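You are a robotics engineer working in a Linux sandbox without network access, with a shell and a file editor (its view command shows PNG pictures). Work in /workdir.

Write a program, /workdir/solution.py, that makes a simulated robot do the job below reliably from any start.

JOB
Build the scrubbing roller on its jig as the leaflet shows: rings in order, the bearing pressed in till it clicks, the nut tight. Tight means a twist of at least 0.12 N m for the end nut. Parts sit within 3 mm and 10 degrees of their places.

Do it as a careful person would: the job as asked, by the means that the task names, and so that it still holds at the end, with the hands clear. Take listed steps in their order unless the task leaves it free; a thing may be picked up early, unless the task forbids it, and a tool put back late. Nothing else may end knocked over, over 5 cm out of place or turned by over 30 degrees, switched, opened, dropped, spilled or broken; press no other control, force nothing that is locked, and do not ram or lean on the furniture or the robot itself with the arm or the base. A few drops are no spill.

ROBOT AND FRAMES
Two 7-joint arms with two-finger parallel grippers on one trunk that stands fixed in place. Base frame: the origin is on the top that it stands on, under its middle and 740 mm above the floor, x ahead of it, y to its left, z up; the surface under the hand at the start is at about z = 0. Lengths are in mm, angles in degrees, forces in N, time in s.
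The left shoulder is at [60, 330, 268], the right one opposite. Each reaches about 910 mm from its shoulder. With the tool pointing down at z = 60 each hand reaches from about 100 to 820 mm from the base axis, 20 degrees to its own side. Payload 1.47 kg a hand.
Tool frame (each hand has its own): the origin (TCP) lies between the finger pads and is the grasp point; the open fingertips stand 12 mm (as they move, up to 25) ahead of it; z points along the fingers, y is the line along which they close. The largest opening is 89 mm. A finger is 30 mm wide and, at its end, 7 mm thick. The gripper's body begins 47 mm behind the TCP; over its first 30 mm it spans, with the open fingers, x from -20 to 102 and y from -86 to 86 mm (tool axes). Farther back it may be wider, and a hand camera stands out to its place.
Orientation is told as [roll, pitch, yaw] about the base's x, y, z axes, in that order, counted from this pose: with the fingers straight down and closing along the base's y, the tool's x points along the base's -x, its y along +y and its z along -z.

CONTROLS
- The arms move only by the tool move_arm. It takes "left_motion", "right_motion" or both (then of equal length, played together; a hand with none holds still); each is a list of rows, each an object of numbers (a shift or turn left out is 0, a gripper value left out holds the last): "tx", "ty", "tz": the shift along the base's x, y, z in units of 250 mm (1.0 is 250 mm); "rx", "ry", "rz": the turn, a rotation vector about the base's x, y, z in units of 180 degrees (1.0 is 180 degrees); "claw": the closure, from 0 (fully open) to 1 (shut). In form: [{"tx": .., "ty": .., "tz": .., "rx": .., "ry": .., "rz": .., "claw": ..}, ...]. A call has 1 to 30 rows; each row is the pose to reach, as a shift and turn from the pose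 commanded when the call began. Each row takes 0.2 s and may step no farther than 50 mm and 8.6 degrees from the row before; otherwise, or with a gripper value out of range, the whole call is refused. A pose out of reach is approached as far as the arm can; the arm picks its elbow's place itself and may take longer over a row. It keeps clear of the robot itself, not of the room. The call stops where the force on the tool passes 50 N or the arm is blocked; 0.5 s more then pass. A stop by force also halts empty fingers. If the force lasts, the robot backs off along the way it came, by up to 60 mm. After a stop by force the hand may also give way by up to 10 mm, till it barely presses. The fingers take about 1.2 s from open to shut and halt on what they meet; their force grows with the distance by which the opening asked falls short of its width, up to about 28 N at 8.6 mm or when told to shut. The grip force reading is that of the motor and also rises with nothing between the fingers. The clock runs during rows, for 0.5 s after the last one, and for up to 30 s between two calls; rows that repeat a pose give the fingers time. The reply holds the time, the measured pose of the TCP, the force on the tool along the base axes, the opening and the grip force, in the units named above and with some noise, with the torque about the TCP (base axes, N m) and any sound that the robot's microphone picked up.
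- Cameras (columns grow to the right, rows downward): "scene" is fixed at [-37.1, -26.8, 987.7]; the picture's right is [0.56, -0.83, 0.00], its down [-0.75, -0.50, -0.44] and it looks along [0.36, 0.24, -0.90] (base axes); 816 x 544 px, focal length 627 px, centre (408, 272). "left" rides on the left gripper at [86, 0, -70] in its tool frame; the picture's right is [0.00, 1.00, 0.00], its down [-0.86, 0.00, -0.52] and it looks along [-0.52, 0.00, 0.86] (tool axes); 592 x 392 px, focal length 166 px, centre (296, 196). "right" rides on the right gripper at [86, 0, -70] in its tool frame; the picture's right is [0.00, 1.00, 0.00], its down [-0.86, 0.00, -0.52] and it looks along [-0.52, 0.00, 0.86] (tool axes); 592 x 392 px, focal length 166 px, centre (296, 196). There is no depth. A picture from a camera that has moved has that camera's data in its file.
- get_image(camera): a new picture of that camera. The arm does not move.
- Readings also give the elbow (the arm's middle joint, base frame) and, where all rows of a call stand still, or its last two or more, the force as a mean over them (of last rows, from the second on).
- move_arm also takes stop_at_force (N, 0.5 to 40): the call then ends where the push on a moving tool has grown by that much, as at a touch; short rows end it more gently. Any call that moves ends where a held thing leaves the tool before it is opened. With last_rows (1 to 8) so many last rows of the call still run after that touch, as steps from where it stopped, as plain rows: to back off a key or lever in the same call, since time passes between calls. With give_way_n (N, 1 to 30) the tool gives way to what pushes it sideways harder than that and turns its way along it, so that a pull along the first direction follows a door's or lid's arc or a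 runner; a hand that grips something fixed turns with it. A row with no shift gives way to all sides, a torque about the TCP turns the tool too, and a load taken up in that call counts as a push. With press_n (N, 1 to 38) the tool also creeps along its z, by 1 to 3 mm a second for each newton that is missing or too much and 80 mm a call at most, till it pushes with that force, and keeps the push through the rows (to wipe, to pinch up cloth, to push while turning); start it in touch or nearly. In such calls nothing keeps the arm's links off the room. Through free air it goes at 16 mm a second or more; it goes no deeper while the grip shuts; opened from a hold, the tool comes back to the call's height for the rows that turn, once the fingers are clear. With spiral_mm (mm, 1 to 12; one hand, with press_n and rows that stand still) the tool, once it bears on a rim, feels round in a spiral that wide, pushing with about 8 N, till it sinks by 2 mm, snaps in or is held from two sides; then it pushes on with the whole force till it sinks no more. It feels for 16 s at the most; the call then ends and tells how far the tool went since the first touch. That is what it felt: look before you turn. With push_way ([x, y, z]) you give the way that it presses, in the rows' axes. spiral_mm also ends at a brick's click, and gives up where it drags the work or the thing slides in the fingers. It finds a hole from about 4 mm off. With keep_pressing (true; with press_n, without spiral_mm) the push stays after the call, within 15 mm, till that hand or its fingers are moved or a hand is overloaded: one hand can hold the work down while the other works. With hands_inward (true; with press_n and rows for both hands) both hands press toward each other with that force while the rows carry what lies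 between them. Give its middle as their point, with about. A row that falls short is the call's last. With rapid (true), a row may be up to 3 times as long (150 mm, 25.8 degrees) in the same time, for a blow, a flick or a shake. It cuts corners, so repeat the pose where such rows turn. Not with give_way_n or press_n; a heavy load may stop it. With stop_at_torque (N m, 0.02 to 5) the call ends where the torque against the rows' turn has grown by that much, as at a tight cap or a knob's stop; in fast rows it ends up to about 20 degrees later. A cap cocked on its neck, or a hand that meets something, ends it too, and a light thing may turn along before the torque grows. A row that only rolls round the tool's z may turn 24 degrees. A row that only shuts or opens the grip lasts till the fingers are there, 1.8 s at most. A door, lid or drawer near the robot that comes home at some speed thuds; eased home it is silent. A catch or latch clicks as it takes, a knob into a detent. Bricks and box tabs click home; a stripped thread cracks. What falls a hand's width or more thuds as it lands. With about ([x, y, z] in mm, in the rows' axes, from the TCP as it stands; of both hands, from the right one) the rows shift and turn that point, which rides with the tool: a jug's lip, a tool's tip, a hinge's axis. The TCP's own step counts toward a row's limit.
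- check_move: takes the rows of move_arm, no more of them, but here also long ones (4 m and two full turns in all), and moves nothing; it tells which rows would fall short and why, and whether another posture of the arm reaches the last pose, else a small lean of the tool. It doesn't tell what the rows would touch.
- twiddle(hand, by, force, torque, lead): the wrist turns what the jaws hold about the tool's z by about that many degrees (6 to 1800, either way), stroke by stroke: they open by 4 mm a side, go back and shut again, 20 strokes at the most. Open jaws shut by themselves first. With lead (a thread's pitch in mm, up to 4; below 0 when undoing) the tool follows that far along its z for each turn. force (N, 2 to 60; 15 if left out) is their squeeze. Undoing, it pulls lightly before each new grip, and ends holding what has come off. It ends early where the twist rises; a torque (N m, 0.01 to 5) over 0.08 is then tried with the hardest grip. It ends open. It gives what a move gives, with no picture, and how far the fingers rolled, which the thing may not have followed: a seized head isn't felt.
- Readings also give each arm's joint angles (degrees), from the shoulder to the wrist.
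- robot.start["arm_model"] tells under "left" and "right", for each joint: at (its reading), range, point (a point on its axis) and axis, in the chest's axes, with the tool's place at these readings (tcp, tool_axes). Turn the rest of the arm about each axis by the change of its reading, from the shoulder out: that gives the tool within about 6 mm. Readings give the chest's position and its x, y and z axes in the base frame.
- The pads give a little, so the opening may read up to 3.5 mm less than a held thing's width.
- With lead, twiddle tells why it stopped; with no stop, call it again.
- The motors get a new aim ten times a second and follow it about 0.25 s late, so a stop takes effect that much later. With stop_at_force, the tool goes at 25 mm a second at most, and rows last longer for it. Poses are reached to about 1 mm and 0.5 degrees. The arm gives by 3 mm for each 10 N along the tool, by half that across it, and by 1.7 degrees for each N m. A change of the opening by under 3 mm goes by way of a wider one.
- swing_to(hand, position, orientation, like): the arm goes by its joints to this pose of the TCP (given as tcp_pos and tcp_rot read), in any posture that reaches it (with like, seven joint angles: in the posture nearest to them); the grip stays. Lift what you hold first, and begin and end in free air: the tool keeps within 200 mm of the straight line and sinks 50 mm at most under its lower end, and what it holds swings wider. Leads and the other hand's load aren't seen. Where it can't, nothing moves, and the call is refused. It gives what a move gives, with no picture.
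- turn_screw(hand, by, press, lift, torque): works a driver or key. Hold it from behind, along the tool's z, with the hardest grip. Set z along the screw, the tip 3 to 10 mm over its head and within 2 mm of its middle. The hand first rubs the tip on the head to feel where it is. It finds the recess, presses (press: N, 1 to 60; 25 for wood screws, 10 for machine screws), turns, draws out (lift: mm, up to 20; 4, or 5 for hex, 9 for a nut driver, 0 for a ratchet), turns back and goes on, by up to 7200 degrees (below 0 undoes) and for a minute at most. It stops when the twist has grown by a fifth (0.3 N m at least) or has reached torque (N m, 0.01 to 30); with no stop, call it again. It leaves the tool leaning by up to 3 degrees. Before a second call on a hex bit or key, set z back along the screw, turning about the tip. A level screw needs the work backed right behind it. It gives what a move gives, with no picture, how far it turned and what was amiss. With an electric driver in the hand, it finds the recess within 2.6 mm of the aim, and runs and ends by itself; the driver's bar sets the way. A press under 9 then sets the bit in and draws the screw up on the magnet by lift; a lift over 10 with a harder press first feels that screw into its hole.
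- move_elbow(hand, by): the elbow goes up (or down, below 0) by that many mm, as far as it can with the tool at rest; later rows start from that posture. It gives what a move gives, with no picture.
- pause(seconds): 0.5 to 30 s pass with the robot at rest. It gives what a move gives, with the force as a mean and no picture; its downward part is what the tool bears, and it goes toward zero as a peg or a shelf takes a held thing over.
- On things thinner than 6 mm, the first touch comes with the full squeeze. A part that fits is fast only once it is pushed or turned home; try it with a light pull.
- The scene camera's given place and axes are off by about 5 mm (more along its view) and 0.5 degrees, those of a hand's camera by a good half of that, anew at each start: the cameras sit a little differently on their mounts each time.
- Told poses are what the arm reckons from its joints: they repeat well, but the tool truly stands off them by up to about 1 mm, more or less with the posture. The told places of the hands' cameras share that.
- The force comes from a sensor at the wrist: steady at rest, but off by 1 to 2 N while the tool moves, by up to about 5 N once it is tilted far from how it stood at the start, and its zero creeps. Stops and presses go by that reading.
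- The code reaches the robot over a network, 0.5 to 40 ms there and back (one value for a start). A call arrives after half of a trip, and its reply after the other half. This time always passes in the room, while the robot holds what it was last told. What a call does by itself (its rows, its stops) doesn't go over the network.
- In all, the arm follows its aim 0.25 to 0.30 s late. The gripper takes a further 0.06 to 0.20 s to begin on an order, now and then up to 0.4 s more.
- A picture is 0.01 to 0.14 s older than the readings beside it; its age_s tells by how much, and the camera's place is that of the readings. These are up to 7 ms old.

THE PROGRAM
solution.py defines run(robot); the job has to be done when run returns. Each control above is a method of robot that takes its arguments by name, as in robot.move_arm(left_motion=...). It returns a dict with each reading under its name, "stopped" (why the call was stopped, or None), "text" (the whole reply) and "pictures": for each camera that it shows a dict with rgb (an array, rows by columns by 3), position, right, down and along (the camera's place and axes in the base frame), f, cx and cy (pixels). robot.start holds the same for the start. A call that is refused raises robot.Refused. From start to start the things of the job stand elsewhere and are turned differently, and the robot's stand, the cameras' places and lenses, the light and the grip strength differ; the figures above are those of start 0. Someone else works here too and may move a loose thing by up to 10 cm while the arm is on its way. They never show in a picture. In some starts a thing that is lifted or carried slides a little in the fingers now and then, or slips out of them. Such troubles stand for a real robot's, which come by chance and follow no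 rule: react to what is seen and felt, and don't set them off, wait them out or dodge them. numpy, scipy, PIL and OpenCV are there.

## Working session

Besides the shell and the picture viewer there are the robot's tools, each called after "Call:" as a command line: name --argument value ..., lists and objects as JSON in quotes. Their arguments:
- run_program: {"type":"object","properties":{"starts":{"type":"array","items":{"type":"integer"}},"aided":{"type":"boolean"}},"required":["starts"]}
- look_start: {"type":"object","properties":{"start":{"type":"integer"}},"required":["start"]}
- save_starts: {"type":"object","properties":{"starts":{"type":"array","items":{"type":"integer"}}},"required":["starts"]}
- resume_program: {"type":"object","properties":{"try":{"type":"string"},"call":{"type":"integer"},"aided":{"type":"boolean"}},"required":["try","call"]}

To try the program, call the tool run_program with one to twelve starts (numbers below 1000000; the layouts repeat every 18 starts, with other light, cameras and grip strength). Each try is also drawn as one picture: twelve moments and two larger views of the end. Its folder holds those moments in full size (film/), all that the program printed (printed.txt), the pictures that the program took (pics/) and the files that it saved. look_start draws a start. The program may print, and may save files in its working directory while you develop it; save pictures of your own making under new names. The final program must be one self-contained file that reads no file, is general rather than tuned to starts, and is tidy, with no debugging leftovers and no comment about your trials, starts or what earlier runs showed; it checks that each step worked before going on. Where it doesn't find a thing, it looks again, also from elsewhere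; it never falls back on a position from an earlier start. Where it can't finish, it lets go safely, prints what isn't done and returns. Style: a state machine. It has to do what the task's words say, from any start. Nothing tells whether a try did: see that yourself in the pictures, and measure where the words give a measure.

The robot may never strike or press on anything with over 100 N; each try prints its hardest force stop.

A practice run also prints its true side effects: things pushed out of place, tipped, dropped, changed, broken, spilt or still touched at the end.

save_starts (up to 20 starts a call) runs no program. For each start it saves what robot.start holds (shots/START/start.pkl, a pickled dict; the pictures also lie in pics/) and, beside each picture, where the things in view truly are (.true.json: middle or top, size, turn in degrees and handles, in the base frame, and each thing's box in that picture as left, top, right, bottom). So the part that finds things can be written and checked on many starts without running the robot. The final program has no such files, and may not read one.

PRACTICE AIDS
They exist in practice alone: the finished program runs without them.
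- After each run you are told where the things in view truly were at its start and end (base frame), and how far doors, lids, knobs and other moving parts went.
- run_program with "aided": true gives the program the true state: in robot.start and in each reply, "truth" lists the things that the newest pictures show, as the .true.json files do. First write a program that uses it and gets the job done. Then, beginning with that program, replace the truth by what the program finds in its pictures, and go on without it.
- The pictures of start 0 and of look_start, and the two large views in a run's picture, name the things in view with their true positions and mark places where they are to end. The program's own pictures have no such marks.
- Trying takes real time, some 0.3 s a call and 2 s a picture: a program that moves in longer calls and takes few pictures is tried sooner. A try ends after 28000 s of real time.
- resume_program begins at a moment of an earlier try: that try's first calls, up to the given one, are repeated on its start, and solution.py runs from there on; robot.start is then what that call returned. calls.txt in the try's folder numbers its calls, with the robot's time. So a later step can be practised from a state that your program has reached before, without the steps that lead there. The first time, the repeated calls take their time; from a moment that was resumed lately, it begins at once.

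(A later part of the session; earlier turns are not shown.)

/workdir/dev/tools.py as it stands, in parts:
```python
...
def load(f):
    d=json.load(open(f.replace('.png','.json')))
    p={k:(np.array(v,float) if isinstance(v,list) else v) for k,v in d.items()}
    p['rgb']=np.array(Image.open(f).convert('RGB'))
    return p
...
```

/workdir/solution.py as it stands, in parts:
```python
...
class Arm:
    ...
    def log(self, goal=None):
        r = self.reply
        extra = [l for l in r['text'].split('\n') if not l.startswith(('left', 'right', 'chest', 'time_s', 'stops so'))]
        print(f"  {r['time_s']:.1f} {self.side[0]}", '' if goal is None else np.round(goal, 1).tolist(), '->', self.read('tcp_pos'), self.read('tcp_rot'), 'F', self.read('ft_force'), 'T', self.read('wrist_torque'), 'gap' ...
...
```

```bash
mkdir -p /workdir/src; cd /workdir/src; cat > a_head.py <<'EOF'
"""Builds the scrubbing roller on its jig.

The core goes on the jig's peg; eight rings, the end disc and the bearing go on
the core; the bearing is pressed till it clicks and the end nut is turned tight.
Lengths are in mm and angles in degrees, in the base frame unless said otherwise.
"""
import functools
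import itertools
import math
from typing import NamedTuple

import cv2
import numpy as np
from scipy import ndimage, optimize
from scipy.spatial.transform import Rotation


# ---------------------------------------------------------------- the parts

class Kind(NamedTuple):
    name: str
    radius: float
    height: float
    width: float  # between the jaws
    hold: float   # height of the TCP over the part's foot


CORE = Kind("roller core", 27.0, 188.0, 14.0, 155.0)
WHITE = Kind("climbing ring", 29.0, 16.0, 57.5, 23.0)
BLUE = Kind("blue brush ring", 28.5, 18.0, 56.5, 23.0)
YELLOW = Kind("yellow brush ring", 28.5, 18.0, 56.5, 23.0)
DISC = Kind("end disc", 22.5, 16.0, 44.0, 24.5)
BEARING = Kind("roller bearing", 13.0, 8.0, 26.0, 26.0)
NUT = Kind("end nut", 14.0, 15.0, 27.0, 26.0)
RINGS = (WHITE, BLUE, YELLOW)

# The leaflet's order, with the height at which each part's foot ends.
STEPS = ((CORE, 14.0), (WHITE, 34.0), (BLUE, 50.0), (YELLOW, 68.0), (BLUE, 86.0),
         (BLUE, 104.0), (YELLOW, 122.0), (BLUE, 140.0), (WHITE, 158.0),
         (DISC, 174.0), (BEARING, 184.5), (NUT, 194.0))

PLATE_HALF, PLATE_TOP, PEG_TOP = 45.0, 14.0, 28.0
GEAR_HEIGHT = 20.0
HEX_END, SHAFT_TIP = 178.5, 202.0  # of the core on the jig
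NUT_PITCH, NUT_TORQUE = 1.25, 0.2
KIT_RADIUS = 540.0  # what lies farther from the jig belongs to other work

FULL_GAP = 88.8
TRAVEL_Z = 258.0
TOOL_DOWN = np.diag([-1.0, 1.0, -1.0])
MAX_TRIES = 8


class Setback(Exception):
    """A step went wrong in a way that another try may mend."""


class Stuck(Exception):
    """The job cannot be finished."""


class Spot(NamedTuple):
    """Where a part is: its foot's middle, and the angle of a corner of its hexagon."""
    kind: Kind
    x: float
    y: float
    z: float = 0.0
    angle: float = 0.0

    @property
    def xy(self):
        return np.array([self.x, self.y])


def wrap(angle, period=360.0):
    return (angle + period / 2) % period - period / 2


def heading(angle):
    angle = np.radians(angle)
    return np.stack([np.cos(angle), np.sin(angle)], axis=-1)


EOF
cat > b_arm.py <<'EOF'
# ---------------------------------------------------------------- moving

class Pose(NamedTuple):
    """A tool pose. Yaw is not wrapped; a lean above 0 lowers the camera's side."""
    x: float
    y: float
    z: float
    yaw: float
    lean: float = 0.0

    @property
    def xy(self):
        return np.array([self.x, self.y])

    @property
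    def xyz(self):
        return np.array([self.x, self.y, self.z])

    @property
    def axes(self):
        tilt = Rotation.from_euler("yz", [-self.lean, self.yaw], degrees=True)
        return tilt.as_matrix() @ TOOL_DOWN

    def at(self, **changes):
        return self._replace(**changes)

    def raised(self, by):
        return self._replace(z=self.z + by)


class Arm:
    """One arm with its gripper, moved by absolute poses."""

    def __init__(self, robot, side):
        self.robot, self.side = robot, side
        self.sign = 1 if side == "left" else -1
        shoulder = np.add(robot.start["arm_model"][side]["point"][0], robot.start["chest position"])
        self.shoulder = shoulder[:2]
        self.reply = robot.start
        self.load = None
        self.sounds = []
        self.camera_error = None
        self.resync()

    def read(self, name):
        return self.reply[f"{self.side}_{name}"]

    @property
    def gap(self):
        return self.read("finger_gap")

    def measured(self):
        turn = Rotation.from_euler("xyz", self.read("tcp_rot"), degrees=True)
        return np.array(self.read("tcp_pos"), float), turn.as_matrix() @ TOOL_DOWN

    def resync(self):
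        """Takes the measured pose for the commanded one, from which rows count."""
        self.aim, self.aim_axes = self.measured()
        self.aim_readings = 1
        _, pitch, yaw = self.read("tcp_rot")
        rough = self.azimuth(self.aim) - 180 + self.sign * self.read("joint angles")[6]
        self.pose = Pose(*self.aim, rough + wrap(yaw - rough), -pitch)

    def azimuth(self, point):
        return math.degrees(math.atan2(point[1] - self.shoulder[1], point[0] - self.shoulder[0]))

    def distance(self, point):
        return math.dist(point[:2], self.shoulder)

    def polar(self, distance, azimuth, z):
        """The pose at this place round the shoulder, with the last joint at its middle."""
        return Pose(*(self.shoulder + distance * heading(azimuth)), z, azimuth - 180)

    def route(self, goals, step=45.0, turn=8.0):
        """Poses through the goals, on arcs round the shoulder."""
        path = []
        for a, b in zip((self.pose, *goals), goals):
            first, last = (np.array([self.distance(p), self.azimuth(p), *p[2:]]) for p in (a, b))
            change = last - first
            arc = max(first[0], last[0]) * math.radians(change[1])
            count = math.ceil(max(math.hypot(change[0], arc, change[2]) / step,
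                                  math.hypot(*change[3:]) / turn, 1))
            for k in range(1, count + 1):
                distance, azimuth, *rest = first + change * k / count
                path.append(Pose(*(self.shoulder + distance * heading(azimuth)), *rest))
        return path

    def rows(self, path):
        rows = []
        for pose in path:
            shift = (pose.xyz - self.aim) / 250
            turn = Rotation.from_matrix(pose.axes @ self.aim_axes.T).as_rotvec() / math.pi
            rows.append(dict(zip(("tx", "ty", "tz", "rx", "ry", "rz"), map(float, (*shift, *turn)))))
        return rows

    def can(self, *goals):
        routes = (self.route(goals, step, 0.25 * step) for step in (100, 160, 250, 400))
        path = next((path for path in routes if len(path) <= 30), goals)
        reply = self.robot.check_move(**{f"{self.side}_motion": self.rows(path)})
        return "fall short" not in reply["text"]

    def call(self, control, **arguments):
        self.reply = control(**arguments)
        self.sounds += [line for line in self.reply["text"].splitlines() if line.startswith("heard")]

    def play(self, path, **options):
        """Runs a path in one call; tells whether its end was reached."""
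        self.call(self.robot.move_arm, **{f"{self.side}_motion": self.rows(path)}, **options)
        goal = path[-1]
        xyz, axes = self.measured()
        error = Rotation.from_matrix(axes @ goal.axes.T)
        reached = (not self.reply["stopped"] and "press_n" not in options
                   and math.dist(xyz, goal.xyz) < 3.0 and error.magnitude() < 0.03)
        if reached:
            # Each arrival scatters a little; the running mean finds the commanded pose.
            self.aim_readings = min(self.aim_readings + 1, 8)
            self.aim = goal.xyz + (xyz - goal.xyz) / self.aim_readings
            self.aim_axes = Rotation.from_rotvec(error.as_rotvec() / self.aim_readings).as_matrix() @ goal.axes
            self.pose = goal
        else:
            self.resync()
        self.check_load()
        return reached

    def follow(self, goals, step=45.0, turn=8.0, **options):
        path = self.route(goals, step, turn)
        return all(self.play(path[k:k + 24], **options) for k in range(0, len(path), 24))

    def go(self, *goals, step=45.0):
        """Moves through free air."""
        for goal in goals:
            if not self.follow([goal], step) and (self.reply["stopped"] or not self.follow([goal], step)):
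                raise Setback(f"the {self.side} arm did not get where it was sent")

    def feel(self, goal, step=5.0, force=4.0):
        """Moves slowly and stops at a touch; tells whether the goal was reached."""
        return self.follow([goal], step, stop_at_force=force)

    def grip(self, gap):
        self.call(self.robot.move_arm, **{f"{self.side}_motion": [{"claw": max(1 - gap / FULL_GAP, 0.0)}]})

    def release(self, gap):
        self.load = None
        self.grip(gap)

    def check_load(self):
        if self.load is None:
            return
        if "left the tool" in (self.reply["stopped"] or "") or self.gap < self.load.width - 5:
            kind, self.load = self.load, None
            raise Setback(f"the {kind.name} slipped out of the hand")

    def rise(self):
        if self.pose.z < TRAVEL_Z - 5:
            self.go(self.pose.at(z=TRAVEL_Z))

    def park(self):
        rest = self.polar(330, 70 * self.sign, 330)
        if math.dist(self.pose.xyz, rest.xyz) > 10:
            self.rise()
            self.go(rest)

    def look(self):
        picture = self.robot.get_image(camera=self.side)["pictures"][self.side]
        return View(picture, self.camera_error)


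# ---------------------------------------------------------------- keeping clear

def finger_reach(gap):
    """How far the fingertips stand ahead of the TCP."""
    return 25.0 - 13.0 * ((gap - 14.0) / 75.0) ** 2


def open_gap(kind):
    return 44.0 if kind is CORE else kind.width + 22.0


@functools.lru_cache
def hand_points(gap):
    """Points that fill the hand, in the tool frame."""
    half = gap / 2
    boxes = (((-15, 15), (half, half + 8), (-12, finger_reach(gap))),  # finger
             ((-15, 15), (half, half + 22), (-30, -12)),               # knuckle
             ((-15, 15), (40, 60 + 0.3 * gap), (-77, -30)),            # linkage
             ((-24, 24), (0, 52), (-80, -47)),                         # palm
             ((-40, 40), (0, 52), (-150, -80)),                        # body
             ((-58, -40), (0, 18), (-125, -80)),                       # plug
             ((24, 105), (0, 14), (-100, -56)),                        # camera
             ((-50, 50), (0, 50), (-230, -150)))                       # wrist
    points = np.array([point for box in boxes for point in itertools.product(
        *(np.linspace(low, high, math.ceil((high - low) / 18) + 1) for low, high in box))])
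    return np.vstack([points, points * [1, -1, 1]])


def clearance(points, posts, walls):
    """The least distance of the points from the walls and from upright posts (x, y, radius, top)."""
    posts = np.array(posts)
    sideways = np.linalg.norm(points[:, None, :2] - posts[:, :2], axis=2) - posts[:, 2]
    from_posts = np.maximum(sideways, points[:, 2:] - posts[:, 3]).min()
    return min(from_posts, walls.distance(points).min())


def grasp_pose(spot, yaw, lean):
    """The pose that takes a part. A leaning hand takes it near the pads' lower corner."""
    kind = spot.kind
    if kind is CORE or not lean:
        return Pose(spot.x, spot.y, spot.z + kind.hold, yaw, lean)
    reach = finger_reach(kind.width)
    axes = Pose(0, 0, 0, yaw, lean).axes
    corner = axes @ [math.copysign(15.0, lean), 0, reach]
    contact = axes @ [math.copysign(7.0, lean), 0, reach - 4]
    return Pose(*(spot.xy - contact[:2]), spot.z + kind.hold - reach - corner[2], yaw, lean)


def overreach(arm, pose):
    """How far the wrist would be outside the ring round the shoulder in which the arm works."""
    distance = arm.distance(pose.xyz - 250 * pose.axes[:, 2])
    return max(205 - distance, distance - 660, 0)


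EOF
cat > d_job.py <<'EOF'
# ---------------------------------------------------------------- the job

class Job:
    """The state machine. Each state is a method that returns the next state."""

    def __init__(self, robot):
        self.robot = robot
        self.arms = [Arm(robot, "left"), Arm(robot, "right")]
        self.arm = self.arms[0]
        self.step = 0
        self.tries = 0
        self.jig = None
        self.pegs = {}      # the jig's place as each arm's own camera and joints have it
        self.walls = None
        self.spots = []     # loose parts
        self.target = None
        self.grasp = None
        self.bad_grasps = []

    @property
    def kind(self):
        return STEPS[self.step][0]

    @property
    def seat(self):
        return STEPS[self.step][1]

    def run(self):
        state = self.survey
        while state:
            try:
                state = state()
            except (Setback, self.robot.Refused) as trouble:
                print(f"Setback: {trouble}.")
                self.tries += 1
                state = self.recover if self.tries < MAX_TRIES else self.give_up(trouble)
            except Stuck as trouble:
                state = self.give_up(trouble)

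    # ---- what is where

    def use(self, arm):
        """Makes this the working arm and gets the other out of its way."""
        for other in self.arms:
            if other is not arm:
                other.park()
        self.arm = arm

    def look_from_above(self):
        for arm in self.arms:
            arm.park()
        return View(self.robot.get_image(camera="scene")["pictures"]["scene"])

    def note(self, view):
        """Enters the loose parts that a picture shows."""
        seen = [spot for spot in find_parts(view)
                if 40 < math.dist(spot.xy, self.jig.xy) < KIT_RADIUS]
        self.spots = seen + [old for old in self.spots
                             if all(math.dist(old.xy, new.xy) > 30 for new in seen)]
        return seen

    def forget(self, spot):
        self.spots = [other for other in self.spots if math.dist(other.xy, spot.xy) > 25]

    def posts(self, but=None):
        """The obstacles as upright cylinders."""
        posts = [(0, 0, 48, 135), (-35, 0, 20, 999)]  # the camera mast
        posts += [(*arm.shoulder, 66, 999) for arm in self.arms]
        posts += [(*(self.jig.xy + 50 * heading(self.jig.angle + corner)), 22, PLATE_TOP)
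                  for corner in (55, 125, 235, 305)]
        posts += [(*self.jig.xy, 48, PLATE_TOP), (*self.jig.xy, 9, PEG_TOP)]
        if self.step:
            posts += [(*self.jig.xy, 29, self.seat), (*self.jig.xy, 14, SHAFT_TIP)]
        for spot in self.spots:
            if but is None or math.dist(spot.xy, but.xy) > 25:
                posts.append((*spot.xy, spot.kind.radius, spot.z + min(spot.kind.height, GEAR_HEIGHT)))
                posts.append((*spot.xy, 9, spot.z + spot.kind.height))
        return posts

    def room(self, pose, gap, but=None):
        return clearance(pose.xyz + hand_points(gap) @ pose.axes.T, self.posts(but), self.walls)

    def serves_jig(self, arm):
        return not overreach(arm, Pose(*self.jig.xy, TRAVEL_Z, 0))

    def plan_grasp(self, spot):
        """The arm and pose that take a part with the most room, upright if that will do."""
        options = []
        leans = (0,) if spot.kind is CORE else (0, 14, -14, 22, -22, 30, -30)
        for arm, twist, lean in itertools.product(self.arms, range(-150, 151, 15), leans):
            pose = grasp_pose(spot, arm.azimuth(spot.xy) - 180 + twist, lean)
            if overreach(arm, pose) > 40 or (spot.kind is CORE and abs(twist) > 105):
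                continue
            cost = (3 * max(22 - self.room(pose, open_gap(spot.kind), spot), 0)
                    + 3 * overreach(arm, pose) + 0.03 * abs(twist) + 0.02 * arm.distance(spot.xy)
                    + (30 + abs(lean)) * bool(lean) + 40 * (not self.serves_jig(arm))
                    + 4 * (arm is not self.arm))
            cost += sum(80 for side, bad in self.bad_grasps if side == arm.side and bad.lean == lean
                        and math.dist(bad.xy, pose.xy) < 25 and abs(bad.yaw - pose.yaw) < 35)
            options.append((cost, arm, pose))
        for _, arm, pose in sorted(options, key=lambda option: option[0])[:40]:
            self.use(arm)
            if arm.can(pose.at(z=TRAVEL_Z), pose.raised(60), pose):
                return pose
        raise Setback(f"no hand reaches the {spot.kind.name}")

    def free_place(self):
        """A clear place on the mat near the hand, from which an upright hand can bring a part to the jig."""
        def cost(xy):
            room = clearance(np.array([[*xy, 0.0]]), self.posts(), self.walls)
            reach = min(overreach(arm, Pose(*xy, 0, 0)) + max(260 - arm.distance(xy), 0)
                        for arm in self.arms if self.serves_jig(arm))
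            return (6 * max(70 - room, 0) + 6 * max(165 - math.dist(xy, self.jig.xy), 0)
                    + 6 * max(170 - math.hypot(*xy), 0) + 6 * reach
                    + 6 * max(self.arm.distance(xy) - 580, 0) + math.dist(xy, self.arm.pose.xy))
        return min((np.array([x, self.jig.y + y]) for x in np.arange(140.0, self.jig.x + 100, 20)
                    for y in np.arange(-380.0, 381, 20)), key=cost)

    # ---- states: getting ready

    def survey(self):
        view = self.look_from_above()
        self.jig = find_jig(view)
        if self.jig is None:
            raise Setback("the jig is not to be seen")
        self.walls = Walls(view, self.jig)
        self.note(view)
        return self.find

    def calibrate(self):
        """Looks at the jig from several sides, which fixes both its place and the camera's."""
        arm = self.arm
        arm.grip(60.0)
        middle = Pose(*self.jig.xy, TRAVEL_Z, arm.azimuth(self.jig.xy) - 180)
        views = []
        for twists in (range(-150, -89, 15), range(-30, 31, 15), range(90, 151, 15)):
            pose = max((middle.at(z=75.0, yaw=middle.yaw + twist) for twist in twists),
                       key=lambda pose: min(self.room(pose, 60.0), 40) - 0.01 * abs(abs(pose.yaw - middle.yaw) - 120))
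            arm.go(pose.at(z=TRAVEL_Z))
            views.append(arm.look())
            self.note(views[-1])
            if self.room(pose, 60.0) > 15:
                if arm.feel(pose, step=10, force=6):
                    views.append(arm.look())
                arm.rise()
        arm.camera_error, self.pegs[arm.side] = fit_camera(views, self.jig)
        self.jig = self.pegs[arm.side]
        return self.find

    def find(self):
        for arm in self.arms:
            if self.serves_jig(arm) and arm.side not in self.pegs:
                self.use(arm)
                return self.calibrate
        spots = [spot for spot in self.spots if spot.kind is self.kind]
        if not spots:
            return self.search
        self.target = min(spots, key=lambda spot: math.dist(spot.xy, self.jig.xy))
        return self.approach

    def search(self):
        def found(view):
            return any(spot.kind is self.kind for spot in self.note(view))
        if found(self.look_from_above()):
            return self.find
        for distance, azimuth in ((330, 20), (330, -50), (480, -20), (480, 25), (330, 60), (480, -55)):
            for arm in self.arms:
                self.use(arm)
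                arm.go(arm.polar(distance, azimuth * arm.sign, 300))
                if found(arm.look()):
                    return self.find
        raise Setback(f"no {self.kind.name} is to be seen")

    # ---- states: taking a part

    def approach(self):
        self.grasp = self.plan_grasp(self.target)
        arm = self.arm
        arm.grip(open_gap(self.kind))
        arm.go(self.grasp.at(z=TRAVEL_Z))
        self.forget(self.target)
        near = [spot for spot in self.note(arm.look())
                if spot.kind is self.kind and math.dist(spot.xy, self.target.xy) < 30]
        if not near:
            raise Setback(f"the {self.kind.name} is no longer where it was")
        self.target = near[0]
        return self.close_in

    def close_in(self):
        """Comes down over the part, looking again before each move and before the jaws shut."""
        arm = self.arm
        hover = 70 if self.kind is CORE else 40 + 1.5 * max(self.grasp.lean, 0)
        heights = [hover, 0]
        for _ in range(5):
            self.grasp = grasp_pose(self.target, self.grasp.yaw, self.grasp.lean)
            goal = self.grasp.raised(heights[0])
            if not heights[0] and math.dist(goal.xy, arm.pose.xy) > 3:
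                arm.feel(goal.at(z=arm.pose.z))
            if not arm.feel(goal, step=10, force=5):
                self.bad_grasps.append((arm.side, self.grasp))
                raise Setback(f"the hand met something on its way to the {self.kind.name}")
            if not heights[0] and self.grasp.lean:
                return self.take
            spot = measure_part(arm.look(), self.target, reach=14)
            if spot is None:
                self.forget(self.target)
                raise Setback(f"the {self.kind.name} is not under the hand")
            moved = math.dist(spot.xy, self.target.xy)
            self.target = spot
            if not heights[0] and moved < 3:
                return self.take
            heights = heights[1:] or [hover, 0]
        raise Setback(f"the {self.kind.name} does not stay put")

    def take(self):
        arm, kind = self.arm, self.kind
        arm.grip(0.0)
        if kind is CORE:
            # The jaws square the shaft up only from a small angle; across its corners it is wider.
            for turn in (15, -30, 45, -60):
                if arm.gap < kind.width + 0.6:
                    break
                arm.grip(open_gap(kind))
                arm.feel(arm.pose.at(yaw=arm.pose.yaw + turn))
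                arm.grip(0.0)
        if abs(arm.gap - kind.width) > (0.8 if kind is CORE else 3.5):
            arm.grip(open_gap(kind))
            raise Setback(f"the jaws did not close well on the {kind.name}")
        arm.load = kind
        self.forget(self.target)
        if self.grasp.lean or arm.side not in self.pegs:
            return self.set_aside
        return self.carry

    def set_aside(self):
        """Puts the held part down in a clear place, to be taken afresh."""
        arm, kind = self.arm, self.arm.load
        spot = Spot(kind, *self.free_place())
        twist = self.grasp.yaw - arm.azimuth(self.grasp)
        poses = [grasp_pose(spot, arm.azimuth(spot.xy) + twist + turn, self.grasp.lean)
                 for turn in range(-90, 91, 15) if -330 <= twist + turn <= -30]
        pose = max(poses, key=lambda pose: min(self.room(pose, open_gap(kind)), 20)
                   - overreach(arm, pose) - 0.02 * abs(pose.yaw - arm.pose.yaw))
        arm.rise()
        arm.go(pose.at(z=TRAVEL_Z))
        arm.feel(pose.raised(-3), step=10)
        arm.release(open_gap(kind))
        arm.rise()
        self.spots.append(spot)
        self.target = spot
        return self.approach

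    # ---- states: fitting a part

    def aim_held(self, held, foot, yaw, miss=(0.0, 0.0)):
        """The pose that has the held part on the jig's axis with its foot at this height."""
        peg = self.pegs[self.arm.side]
        offset = Pose(0, 0, 0, yaw).axes[:2, :2] @ held.xy
        return Pose(*(peg.xy + miss - offset), foot + self.kind.hold, yaw)

    def look_in_hand(self):
        """The held part in the tool frame; its angle counts from the tool's yaw."""
        arm = self.arm
        xyz, axes = arm.measured()
        spot = measure_part(arm.look(), Spot(self.kind, *xyz[:2], xyz[2] - self.kind.hold), reach=9)
        if spot is None:
            return None
        return Spot(self.kind, *(axes[:2, :2].T @ (spot.xy - xyz[:2])), angle=spot.angle - arm.read("tcp_rot")[2])

    def carry(self):
        arm, kind = self.arm, self.kind
        peg = self.pegs[arm.side]
        corner = 0.0 if kind is CORE else self.target.angle - arm.pose.yaw
        z = kind.hold + 45 if kind is CORE else TRAVEL_Z
        yaw = arm.azimuth(peg.xy) - 180
        yaw = yaw + wrap(peg.angle + 30 - corner - yaw, 60) if kind is not NUT else yaw + 140
        arm.go(arm.pose.at(z=z), step=25)
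        arm.go(Pose(*peg.xy, z, yaw), step=25 if kind is CORE else 45)
        return self.line_up

    def line_up(self):
        arm, kind = self.arm, self.kind
        self.held = self.look_in_hand()
        if self.held is None:
            self.tries += 1
            return self.set_aside
        if kind is CORE:
            return self.fit_core
        if kind in RINGS:
            return self.fit_ring
        return {DISC: self.fit_disc, BEARING: self.fit_bearing, NUT: self.start_nut}[kind]

    def lower(self, entry, foot, yaw, misses):
        """Lowers the held part over the peg or the shaft's tip, feeling round if it lands on the rim.

        Returns the height that its foot has reached.
        """
        arm = self.arm
        for miss in misses:
            arm.go(self.aim_held(self.held, entry + 6, yaw, miss))
            arm.feel(self.aim_held(self.held, foot, yaw, miss), step=3)
            reached = arm.pose.z - self.kind.hold
            if reached < entry - 7:
                return reached
            arm.go(arm.pose.raised(entry + 6 - reached))
        return None

    def turn_till_it_sinks(self):
        """Presses lightly and turns till the hexagons meet."""
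        arm = self.arm
        top = arm.pose.z
        for _ in range(13):
            arm.follow([arm.pose.at(yaw=arm.pose.yaw + 6)], turn=2, press_n=4, stop_at_torque=0.12)
            if arm.pose.z < top - 2.5 or arm.reply["stopped"]:
                arm.follow([arm.pose.at(yaw=arm.pose.yaw - 4)], turn=2, press_n=4)
                return
        raise Setback(f"the {self.kind.name} does not find the hexagon")

    def fit_core(self):
        arm = self.arm
        arm.go(self.aim_held(self.held, PEG_TOP + 6, arm.pose.yaw))
        arm.feel(self.aim_held(self.held, self.seat - 8, arm.pose.yaw), step=3)
        if arm.pose.z - CORE.hold > self.seat + 6:
            self.turn_till_it_sinks()
            arm.feel(arm.pose.raised(-20), step=3)
        arm.release(open_gap(CORE))
        arm.rise()
        return self.check

    def fit_ring(self):
        arm, kind = self.arm, self.kind
        peg = self.pegs[arm.side]
        yaw = arm.pose.yaw + wrap(peg.angle + 30 - self.held.angle - arm.pose.yaw, 60)
        lowest = max(self.seat + 1, SHAFT_TIP - 66)  # any lower, and the shaft would meet the palm
        reached = self.lower(SHAFT_TIP, lowest, yaw, misses(3.0))
        if reached is None:
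            raise Setback(f"the {kind.name} does not go over the shaft")
        if reached > HEX_END - 8:
            self.turn_till_it_sinks()
            arm.feel(arm.pose.at(z=lowest + kind.hold))
        arm.release(open_gap(kind))
        return self.check

    def fit_disc(self):
        arm = self.arm
        reached = self.lower(SHAFT_TIP - 4, self.seat - 3, arm.pose.yaw, misses(2.0))
        if reached is None:
            raise Setback("the end disc does not go over the shaft")
        if reached > self.seat + 2:
            self.turn_till_it_sinks()
        arm.release(open_gap(DISC))
        return self.check

    def fit_bearing(self):
        arm = self.arm
        if self.lower(SHAFT_TIP, self.seat, arm.pose.yaw, misses(1.4)) is None:
            raise Setback("the bearing does not go over the shaft")
        arm.sounds.clear()
        arm.release(open_gap(BEARING))
        return self.press_bearing

    def press_bearing(self):
        arm = self.arm
        gap = 15.0
        above = Pose(*self.pegs[arm.side].xy, SHAFT_TIP + finger_reach(gap) + 3, arm.pose.yaw)
        arm.go(arm.pose.at(z=above.z), above)
        arm.grip(gap)
        arm.feel(above.raised(-20), step=2)
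        for force in (10, 14, 19, 25, 32):
            if any("snap" in sound or "click" in sound for sound in arm.sounds):
                arm.follow([arm.pose.raised(30)])
                arm.grip(open_gap(BEARING))
                return self.check
            arm.follow([arm.pose], press_n=force)
        raise Setback("the bearing did not click")

    def start_nut(self):
        arm = self.arm
        yaw = arm.pose.yaw
        arm.go(self.aim_held(self.held, SHAFT_TIP + 6, yaw))
        arm.feel(self.aim_held(self.held, SHAFT_TIP - 8, yaw), step=2)
        arm.follow([arm.pose.at(yaw=yaw - 280)], press_n=3, stop_at_torque=0.1)
        arm.load = None
        return self.tighten

    def tighten(self):
        arm = self.arm
        for _ in range(4):
            arm.call(self.robot.twiddle, hand=arm.side, by=900, force=15, lead=NUT_PITCH, torque=NUT_TORQUE)
            arm.resync()
            if "torque asked for" in arm.reply["text"]:
                return self.check
            if "hold nothing" in arm.reply["text"]:
                break
        raise Setback("the nut did not come tight")

    def check(self):
        """Looks whether the part sits where it belongs."""
        arm, kind = self.arm, self.kind
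        foot = height_on_jig(arm.look(), kind, self.pegs[arm.side], self.seat)
        if foot is None or abs(foot - self.seat) > 3:
            raise Setback(f"the {kind.name} does not sit in its place")
        arm.rise()
        self.step += 1
        self.tries = 0
        return self.find if self.step < len(STEPS) else self.finish

    # ---- states: trouble and the end

    def recover(self):
        arm = self.arm
        if arm.load:
            return self.set_aside
        arm.rise()
        return self.survey if self.jig is None else self.find

    def finish(self):
        for arm in self.arms:
            arm.park()
        print("The roller is built: rings in order, bearing clicked in, nut tight.")

    def give_up(self, trouble):
        left = ", ".join(kind.name for kind, _ in STEPS[self.step:])
        print(f"Giving up: {trouble}. Not done: {left}.")


def misses(spacing):
    """Offsets at which to try a fit: the middle, then two circles round it."""
    return [np.zeros(2), *(spacing * heading(angle) for angle in range(0, 360, 60)),
            *(1.8 * spacing * heading(angle) for angle in range(30, 390, 60))]


def run(robot):
    Job(robot).run()
EOF
cat > c_truth.py <<'EOF'
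# truth in place of the eyes (development only)
JIGS={0:(350,200),1:(350,200),6:(350,200),7:(350,200),10:(350,200),12:(350,200),2:(350,100),15:(350,100),16:(350,100),3:(300,50),5:(300,50),14:(300,50),4:(350,50),8:(350,50),9:(350,-200),13:(350,-200),11:(350,-300),17:(350,150)}
CORES={(395,89):0,(478,56):1,(231,2):2,(97,1):3,(482,54):4,(344,-187):5,(366,66):6,(334,84):7,(252,93):8,(441,-358):9,(488,21):10,(469,-243):11,(496,-31):12,(390,-350):13,(130,-79):14,(444,-112):15,(190,95):16,(434,-26):17}
KINDS={k.name:k for k in (CORE,WHITE,BLUE,YELLOW,DISC,BEARING,NUT)}
class View:
    def __init__(self,picture,error=None): self.truth=picture['truth']
def spots_of(view): return [Spot(KINDS[t['name']],*t['centre'][:2],t['centre'][2]-KINDS[t['name']].height/2,t['yaw']) for t in view.truth if t['name'] in KINDS]
def find_parts(view): return [s._replace(z=0.0) for s in spots_of(view) if s.z<30]
def find_jig(view):
    c=[s for s in spots_of(view) if s.kind is CORE][0]
    k=min(CORES,key=lambda p:math.dist(p,c.xy)); return Spot(None,*map(float,JIGS[CORES[k]]))
class Walls:
    def __init__(self,view,jig): self.b=[t for t in view.truth if 'carton' in t['name'] or 'leaflet' in t['name']]
    def distance(self,P):
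        out=np.full(len(P),999.)
        for t in self.b:
            d=P[:,:2]-t['centre'][:2]
            u=abs(d@heading(t['yaw']))-t['size'][0]/2; v=abs(d@heading(t['yaw']+90))-t['size'][1]/2
            out=np.minimum(out,np.maximum(np.maximum(u,v),P[:,2]-150))
        return out
def measure_part(view,spot,reach):
    c=[s for s in spots_of(view) if s.kind is spot.kind and math.dist(s.xy,spot.xy)<reach and abs(s.z-spot.z)<15]
    return c[0]._replace(z=spot.z) if c else None
def fit_camera(views,jig): return None,jig
def height_on_jig(view,kind,peg,seat):
    c=[s.z for s in spots_of(view) if s.kind is kind and math.dist(s.xy,peg.xy)<6 and s.z>seat-6]
    return max(c) if c else None
EOF
cat > z_dev.py <<'EOF'


# ---- development logging
import json as _json, time as _time
class _Spy:
    def __init__(s,robot): s.r=robot; s.start=robot.start; s.Refused=robot.Refused; s.log=[]; s.state=''; s.last=robot.start; s.job=None
    def __getattr__(s,n):
        f=getattr(s.r,n)
        def g(**k):
            r=f(**k)
            if n=='get_image':
                c=k['camera']; r['pictures'][c]['truth']=r.get('truth')
                j=s.job; a=j.arm
                e=dict(cam=c,state=s.state,step=j.step,truth=r.get('truth'),tcp=s.last.get(c+'_tcp_pos'),rot=s.last.get(c+'_tcp_rot'),gap=s.last.get(c+'_finger_gap'),load=a.load.name if a.load else None,t=s.last['time_s'],jig=None if j.jig is None else list(map(float,j.jig[1:])),target=None if j.target is None else list(map(float,j.target[1:])))
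                s.log.append(e)
                x=''
                if a.load and r.get('truth'):
                    p,A=a.measured()
                    x=[(np.round(A.T@(np.array(t['centre'])-p),1).tolist(),t['tilt'],round(wrap(t['yaw']-e['rot'][2],60))) for t in r['truth'] if t['name']==a.load.name and math.dist(t['centre'],p)<90]
                print(f"    pic#{len(s.log)-1} {c}",x)
            elif n=='check_move':
                if 'fall short' in r['text']: print('    check:',r['text'][:260])
            else:
                s.last=r; side=k.get('hand') or ('left' if 'left_motion' in k else 'right' if 'right_motion' in k else s.job.arm.side)
                ex=[l[:110] for l in r['text'].split('\n') if not l.startswith(('left','right','chest','time_s','stops so'))]
                o={a:b for a,b in k.items() if 'motion' not in a and a!='hand'}
                print(f"    {r['time_s']:.0f} {side[0]}",r[side+'_tcp_pos'],r[side+'_tcp_rot'],'F',r[side+'_ft_force'],'gap',r[side+'_finger_gap'],o or '',ex or '')
            return r
        return g
def run(robot):
    spy=_Spy(robot); job=spy.job=Job(spy); t0=_time.time()
    for name in [n for n in vars(Job) if n in STATES]:
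        def w(name=name,f=getattr(job,name)):
            spy.state=name; print(f"[{job.step}] {name}", job.kind.name if name=='find' else '', np.round(job.target[1:],1).tolist() if name in('approach','take') else '', f'(real {_time.time()-t0:.0f}s)' if name in('check','finish') else ''); return f()
        setattr(job,name,w)
    try: job.run()
    finally: _json.dump(spy.log,open('log.json','w'))
STATES='survey calibrate find search approach close_in take set_aside carry line_up fit_core fit_ring fit_disc fit_bearing press_bearing start_nut tighten check recover finish regrip inspect let_go'.split()
EOF
cd ..; cat src/a_head.py src/b_arm.py src/c_truth.py src/d_job.py src/z_dev.py > solution.py; python3 -c "import solution"
```

```text
(no output)
```

Call:
run_program --starts '[0,3]' --aided true

```text
start 0: the program ran to its end; ended at 1487 s after 662 calls; force stops 0; side effects: none; picture: runs/016_start0/film.png
truly, at the start (base frame, mm): roller core middle [395.0, 89.0, 94.0], turned 165.0 degrees; climbing ring middle [457.0, 328.0, 8.0], turned -172.0 degrees; blue brush ring middle [197.0, 98.0, 9.0], turned -151.0 degrees; yellow brush ring middle [142.0, 234.0, 9.0], turned 89.0 degrees; blue brush ring middle [235.0, 248.0, 9.0], turned -62.0 degrees; blue brush ring middle [363.0, -171.0, 9.0], turned -142.0 degrees; yellow brush ring middle [361.0, -38.0, 9.0], turned 122.0 degrees; blue brush ring middle [185.0, 404.0, 9.0], turned 37.0 degrees; climbing ring middle [509.0, 82.0, 8.0], turned -73.0 degrees; end disc middle [321.0, 484.0, 8.0], turned 115.0 degrees; roller bearing middle [477.0, 154.0, 4.0], turned -13.0 degrees; end nut middle [305.0, 41.0, 8.0], turned 30.0 degrees; carton of backwash hose middle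 [655.0, 650.0, 40.0], turned -92.0 degrees; roller leaflet middle [662.0, 206.0, 133.0], turned -89.0 degrees; carton of skimmer baskets middle [655.0, -200.0, 70.0], turned -94.0 degrees
truly, at the end (base frame, mm): roller core middle [350.0, 200.0, 108.0], turned -154.0 degrees; climbing ring middle [350.0, 200.0, 42.0], turned 147.0 degrees; blue brush ring middle [350.0, 200.0, 95.0], turned -92.0 degrees; yellow brush ring middle [350.0, 200.0, 77.0], turned -157.0 degrees; blue brush ring middle [350.0, 200.0, 59.0], turned -37.0 degrees; blue brush ring middle [350.0, 200.0, 149.0], turned -93.0 degrees; yellow brush ring middle [350.0, 200.0, 131.0], turned 145.0 degrees; blue brush ring middle [350.0, 200.0, 113.0], turned 87.0 degrees; climbing ring middle [350.0, 200.0, 166.0], turned -93.0 degrees; end disc middle [350.0, 200.0, 182.0], turned 86.0 degrees; roller bearing middle [350.0, 200.0, 189.0], turned -31.0 degrees; end nut middle [350.0, 200.0, 202.0], turned -23.0 degrees; valve rotor middle [290.0, 890.0, 50.0], turned -60.0 degrees
manded pose now li']
    1310 l [349.8, 200.5, 248.8] [0.1, 0.1, 140.2] F [0.0, -1.2, 0.3] gap 14.4  
    1311 l [349.8, 200.4, 248.7] [0.1, 0.1, 140.2] F [0.0, -1.0, 0.4] gap 48.4  
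[10] check   (real 729s)
    pic#121 left 
    1312 l [349.8, 200.1, 258.2] [0.1, 0.1, 140.2] F [-0.1, -1.0, 0.3] gap 48.4  
[11] find end nut  
[11] approach  [305.0, 41.0, 0.0, 30.0] 
    1313 l [349.9, 200.1, 258.3] [0.1, 0.1, 140.2] F [0.0, -1.1, 0.2] gap 48.4  
    1314 l [304.8, 40.6, 257.7] [-0.2, -0.3, 130.4] F [0.4, -1.1, 0.1] gap 48.4  
    pic#122 left 
[11] close_in   
    1322 l [304.6, 41.5, 65.7] [-0.1, -0.3, 130.4] F [0.1, -1.1, 0.4] gap 48.4 {'stop_at_force': 5} 
    pic#123 left 
    1325 l [304.8, 41.0, 26.1] [-0.1, -0.3, 130.4] F [0.2, -1.0, 0.5] gap 48.4 {'stop_at_force': 5} 
    pic#124 left 
[11] take  [305.0, 41.0, 0.0, 30.0] 
    1326 l [304.6, 41.3, 26.1] [-0.1, 0.1, 130.4] F [0.3, -0.9, 1.0] gap 27.2  
[11] carry   
    1328 l [305.0, 41.6, 258.2] [-0.1, 0.1, 130.4] F [0.3, -0.9, 0.2] gap 27.2  
    1333 l [350.2, 199.9, 258.1] [0.0, 0.0, -64.2] F [0.8, -0.8, 0.4] gap 27.2  
[11] line_up   
    pic#125 left [([0.2, -0.1, 18.1], 0, 20)]
[11] start_nut   
    1334 l [350.4, 200.0, 234.5] [0.2, -0.1, -64.2] F [0.5, -0.9, 0.5] gap 27.2  
    1336 l [350.3, 199.5, 227.6] [0.2, -0.1, -64.2] F [-0.2, -1.1, 1.3] gap 27.2 {'stop_at_force': 4.0} ['stopped in row 6 (left hand): the force on the tool changed by as much as was asked; the commanded pose now li']
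    1341 l [350.6, 200.4, 226.8] [0.1, -0.1, 103.7] F [-0.1, -0.1, 3.1] gap 27.2 {'press_n': 3, 'stop_at_torque': 0.1} 
[11] tighten   
    1404 l [350.0, 200.2, 225.5] [0.0, -0.5, 103.8] F [0.3, -0.9, 0.6] gap 41.2 {'by': 900, 'force': 15, 'lead': 1.25, 'torque': 0.2} ['fingers rolled: 900.0', 'strokes: 7']
    1468 l [350.0, 199.9, 223.1] [0.9, -0.3, 103.3] F [0.7, -0.9, 0.5] gap 40.8 {'by': 900, 'force': 15, 'lead': 1.25, 'torque': 0.2} ['fingers rolled: 900.0', 'strokes: 7']
    1481 l [349.6, 199.7, 223.0] [0.9, -0.2, 81.2] F [0.1, -0.8, 0.0] gap 40.8 {'by': 900, 'force': 15, 'lead': 1.25, 'torque': 0.2} ['fingers rolled: 10.0', 'strokes: 2', 'stopped: the twist at the wrist rose to the torque asked for']
[11] check   (real 969s)
    pic#126 left 
    1482 l [349.6, 199.8, 257.9] [0.2, -0.2, 81.2] F [0.7, -1.2, 0.4] gap 40.8  
[12] finish   (real 971s)
    1487 l [172.5, 639.6, 329.8] [0.0, -0.1, -109.9] F [0.6, -1.3, 0.4] gap 40.8  
The roller is built: rings in order, bearing clicked in, nut tight.

start 3: the program did not end by itself; ended at 40357 s after 20085 calls; force stops 0; side effects: none; picture: runs/016_start3/film.png
truly, at the start (base frame, mm): roller core middle [97.0, 1.0, 94.0], turned 177.0 degrees; climbing ring middle [437.0, -75.0, 8.0], turned -170.0 degrees; blue brush ring middle [337.0, 163.0, 9.0], turned -6.0 degrees; yellow brush ring middle [460.0, 253.0, 9.0], turned 28.0 degrees; blue brush ring middle [349.0, 271.0, 9.0], turned -127.0 degrees; blue brush ring middle [180.0, -150.0, 9.0], turned -65.0 degrees; yellow brush ring middle [44.0, -196.0, 9.0], turned -138.0 degrees; blue brush ring middle [222.0, 259.0, 9.0], turned 134.0 degrees; climbing ring middle [395.0, -259.0, 8.0], turned -107.0 degrees;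 end disc middle [189.0, 2.0, 8.0], turned -139.0 degrees; roller bearing middle [153.0, 152.0, 4.0], turned 49.0 degrees; end nut middle [356.0, -119.0, 8.0], turned 127.0 degrees; roller leaflet middle [614.0, 50.0, 133.0], turned -90.0 degrees; carton of skimmer baskets middle [605.0, -350.0, 70.0], turned -94.0 degrees; carton of backwash hose middle [605.0, 500.0, 40.0], turned -92.0 degrees
truly, at the end (base frame, mm): roller core middle [300.0, 50.0, 108.0], turned 150.0 degrees; climbing ring middle [300.0, 50.0, 42.0], turned -152.0 degrees; blue brush ring middle [300.0, 50.0, 59.0], turned -32.0 degrees; yellow brush ring middle [300.0, 50.0, 77.0], turned -26.0 degrees; blue brush ring middle [300.0, 50.0, 113.0], turned -150.0 degrees; blue brush ring middle [180.0, -150.0, 9.0], turned -65.0 degrees; yellow brush ring middle [180.0, -249.0, 9.0], turned -131.0 degrees; blue brush ring middle [300.0, 50.0, 95.0], turned 90.0 degrees; climbing ring middle [395.0, -259.0, 8.0], turned -107.0 degrees; end disc middle [189.0, 2.0, 8.0], turned -139.0 degrees; roller bearing middle [153.0, 152.0, 4.0], turned 49.0 degrees; end nut middle [356.0, -119.0, 8.0], turned 127.0 degrees; valve rotor middle [240.0, 740.0, 50.0], turned -60.0 degrees; thrust collar middle [185.0, 838.0, 4.0], turned -90.0 degrees; valve lid middle [409.0, 755.0, 28.0], turned -90.0 degrees; spider gasket middle [225.0, 945.0, 9.0], turned -70.0 degrees
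other arm; short by 7.0 mm and 0.0 degrees; no clear posture reaches the last pose from here; it does with the tool turned by [11.0, 10.0, 0.0] degrees about the base axes)
    check: left hand would fall short: row 17, 18, 19 (row 17: the arm would meet the other arm; short by 85.0 mm and 0.0 degrees; no clear posture reaches the last pose from here; it does with the tool turned by [-15.0, -3.0, 0.0] degrees about the base axes)
    check: left hand would fall short: row 17, 18, 19 (row 17: the arm would meet the other arm; short by 75.0 mm and 0.0 degrees; no clear posture reaches the last pose from here; it does with the tool turned by [-14.0, 5.0, 0.0] degrees about the base axes)
    check: left hand would fall short: row 16, 17, 18, 19 (row 16: the arm would meet the other arm; short by 18.0 mm and 0.0 degrees; no clear posture reaches the last pose from here; it does with the tool turned by [8.0, 13.0, 0.0] degrees about the base axes)
    check: left hand would fall short: row 16, 17, 18, 19 (row 16: the arm would meet the other arm; short by 39.0 mm and 4.0 degrees; no clear posture reaches the last pose from here; it does with the tool turned by [-15.0, 1.0, 0.0] degrees about the base axes)
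    40320 r [173.2, -640.5, 330.3] [0.0, -0.2, 109.9] F [-0.8, 0.6, -0.6] gap 78.5  
    40324 r [179.4, -250.4, 258.5] [0.2, -22.3, -131.5] F [-0.5, 0.9, -0.4] gap 78.5  
    pic#2139 right 
[6] close_in   
    40331 r [179.7, -250.1, 100.5] [0.1, -21.9, -131.7] F [-0.6, 0.9, -0.5] gap 78.5 {'stop_at_force': 5} 
    pic#2140 right 
    40334 r [179.2, -250.1, 27.2] [0.1, -21.9, -131.7] F [-0.9, 1.1, -0.9] gap 78.5 {'stop_at_force': 5} 
[6] take  [180.0, -250.0, 0.0, -131.0] 
    40336 r [179.2, -250.0, 27.3] [0.0, -21.9, -131.7] F [-0.8, 1.0, -0.4] gap 55.9  
[6] set_aside   
    40338 r [179.2, -249.8, 257.6] [0.0, -21.9, -131.7] F [-0.8, 0.9, -1.2] gap 55.9  
    40339 r [179.4, -249.7, 258.2] [0.1, -21.9, -131.7] F [-0.6, 1.0, -1.1] gap 55.9  
    40349 r [179.6, -249.7, 27.2] [0.0, -21.9, -131.2] F [-0.3, 1.2, 0.5] gap 55.9 {'stop_at_force': 4.0} ['stopped in row 24 (right hand): the force on the tool changed by as much as was asked; the commanded pose now ']
    40350 r [179.6, -249.7, 27.2] [0.0, -21.9, -131.2] F [-0.4, 1.2, -0.4] gap 78.5  
    40352 r [179.6, -249.9, 258.0] [0.0, -21.7, -131.2] F [-0.4, 1.0, -0.3] gap 78.5  
[6] approach  [180.0, -250.0, 0.0, 0.0] 
    40357 r [173.8, -639.8, 329.7] [-0.2, -0.1, 110.1] F [-1.0, 0.2, -0.8] gap 78.5
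```

```bash
cd /workdir; grep -n "real" runs/016_start3/printed.txt | head; du -sh runs/016_start3; grep -c . runs/016_start0/printed.txt; grep -n -E "Setback|check:|set_aside|real" runs/016_start0/printed.txt | cut -c1-200 | head -70; ls runs/016_start0 runs/016_start3
```

```text
76:[0] check   (real 81s)
99:[1] check   (real 99s)
123:[2] check   (real 118s)
148:[3] check   (real 141s)
174:[4] check   (real 164s)
199:[5] check   (real 185s)
810M	runs/016_start3
842
70:Setback: the jaws did not close well on the roller core.
98:Setback: the jaws did not close well on the roller core.
126:Setback: the jaws did not close well on the roller core.
154:Setback: the jaws did not close well on the roller core.
182:Setback: the jaws did not close well on the roller core.
207:[0] check   (real 146s)
232:[1] check   (real 165s)
258:[2] check   (real 187s)
274:[3] set_aside   
282:    check: right hand would fall short: row 15, 16, 17, 18 (row 15: the arm would meet the other arm; short by 41.0 mm and 0.0 degrees; no clear posture reaches the last pose from here; it does wi
292:[3] set_aside   
300:    check: right hand would fall short: row 15, 16, 17, 18 (row 15: the arm would meet the other arm; short by 41.0 mm and 0.0 degrees; no clear posture reaches the last pose from here; it does wi
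310:[3] set_aside   
318:    check: right hand would fall short: row 15, 16, 17, 18 (row 15: the arm would meet the other arm; short by 41.0 mm and 0.0 degrees; no clear posture reaches the last pose from here; it does wi
328:[3] set_aside   
336:    check: right hand would fall short: row 15, 16, 17, 18 (row 15: the arm would meet the other arm; short by 41.0 mm and 0.0 degrees; no clear posture reaches the last pose from here; it does wi
346:[3] set_aside   
354:    check: right hand would fall short: row 15, 16, 17, 18 (row 15: the arm would meet the other arm; short by 41.0 mm and 0.0 degrees; no clear posture reaches the last pose from here; it does wi
364:[3] set_aside   
372:    check: right hand would fall short: row 15, 16, 17, 18 (row 15: the arm would meet the other arm; short by 43.0 mm and 0.0 degrees; no clear posture reaches the last pose from here; it does wi
382:[3] set_aside   
390:    check: right hand would fall short: row 15, 16, 17, 18 (row 15: the arm would meet the other arm; short by 41.0 mm and 0.0 degrees; no clear posture reaches the last pose from here; it does wi
400:[3] set_aside   
408:    check: right hand would fall short: row 15, 16, 17, 18 (row 15: the arm would meet the other arm; short by 41.0 mm and 0.0 degrees; no clear posture reaches the last pose from here; it does wi
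418:[3] set_aside   
426:    check: right hand would fall short: row 15, 16, 17, 18 (row 15: the arm would meet the other arm; short by 41.0 mm and 0.0 degrees; no clear posture reaches the last pose from here; it does wi
436:[3] set_aside   
444:    check: right hand would fall short: row 15, 16, 17, 18 (row 15: the arm would meet the other arm; short by 41.0 mm and 0.0 degrees; no clear posture reaches the last pose from here; it does wi
454:[3] set_aside   
462:    check: right hand would fall short: row 15, 16, 17, 18 (row 15: the arm would meet the other arm; short by 41.0 mm and 0.0 degrees; no clear posture reaches the last pose from here; it does wi
472:[3] set_aside   
480:    check: right hand would fall short: row 15, 16, 17, 18 (row 15: the arm would meet the other arm; short by 43.0 mm and 0.0 degrees; no clear posture reaches the last pose from here; it does wi
490:[3] set_aside   
498:    check: right hand would fall short: row 15, 16, 17, 18 (row 15: the arm would meet the other arm; short by 41.0 mm and 0.0 degrees; no clear posture reaches the last pose from here; it does wi
508:[3] set_aside   
516:    check: right hand would fall short: row 15, 16, 17, 18 (row 15: the arm would meet the other arm; short by 41.0 mm and 0.0 degrees; no clear posture reaches the last pose from here; it does wi
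526:[3] set_aside   
534:    check: right hand would fall short: row 15, 16, 17, 18 (row 15: the arm would meet the other arm; short by 41.0 mm and 0.0 degrees; no clear posture reaches the last pose from here; it does wi
544:[3] set_aside   
552:    check: right hand would fall short: row 15, 16, 17, 18 (row 15: the arm would meet the other arm; short by 41.0 mm and 0.0 degrees; no clear posture reaches the last pose from here; it does wi
562:[3] set_aside   
570:    check: right hand would fall short: row 15, 16, 17, 18 (row 15: the arm would meet the other arm; short by 40.0 mm and 0.0 degrees; no clear posture reaches the last pose from here; it does wi
581:Setback: the jaws did not close well on the yellow brush ring.
587:    check: right hand would fall short: row 15, 16, 17, 18 (row 15: the arm would meet the other arm; short by 38.0 mm and 0.0 degrees; no clear posture reaches the last pose from here; it does wi
591:Setback: the yellow brush ring is no longer where it was.
614:[3] check   (real 562s)
638:[4] check   (real 581s)
652:[5] set_aside   
680:[5] check   (real 622s)
704:[6] check   (real 641s)
728:[7] check   (real 662s)
752:[8] check   (real 681s)
778:[9] check   (real 705s)
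809:[10] check   (real 729s)
837:[11] check   (real 969s)
840:[12] finish   (real 971s)
runs/016_start0:
calls.txt
film
film.png
log.json
pics
printed.txt
solution.py

runs/016_start3:
calls.txt
film
film.png
pics
printed.txt
solution.py
```

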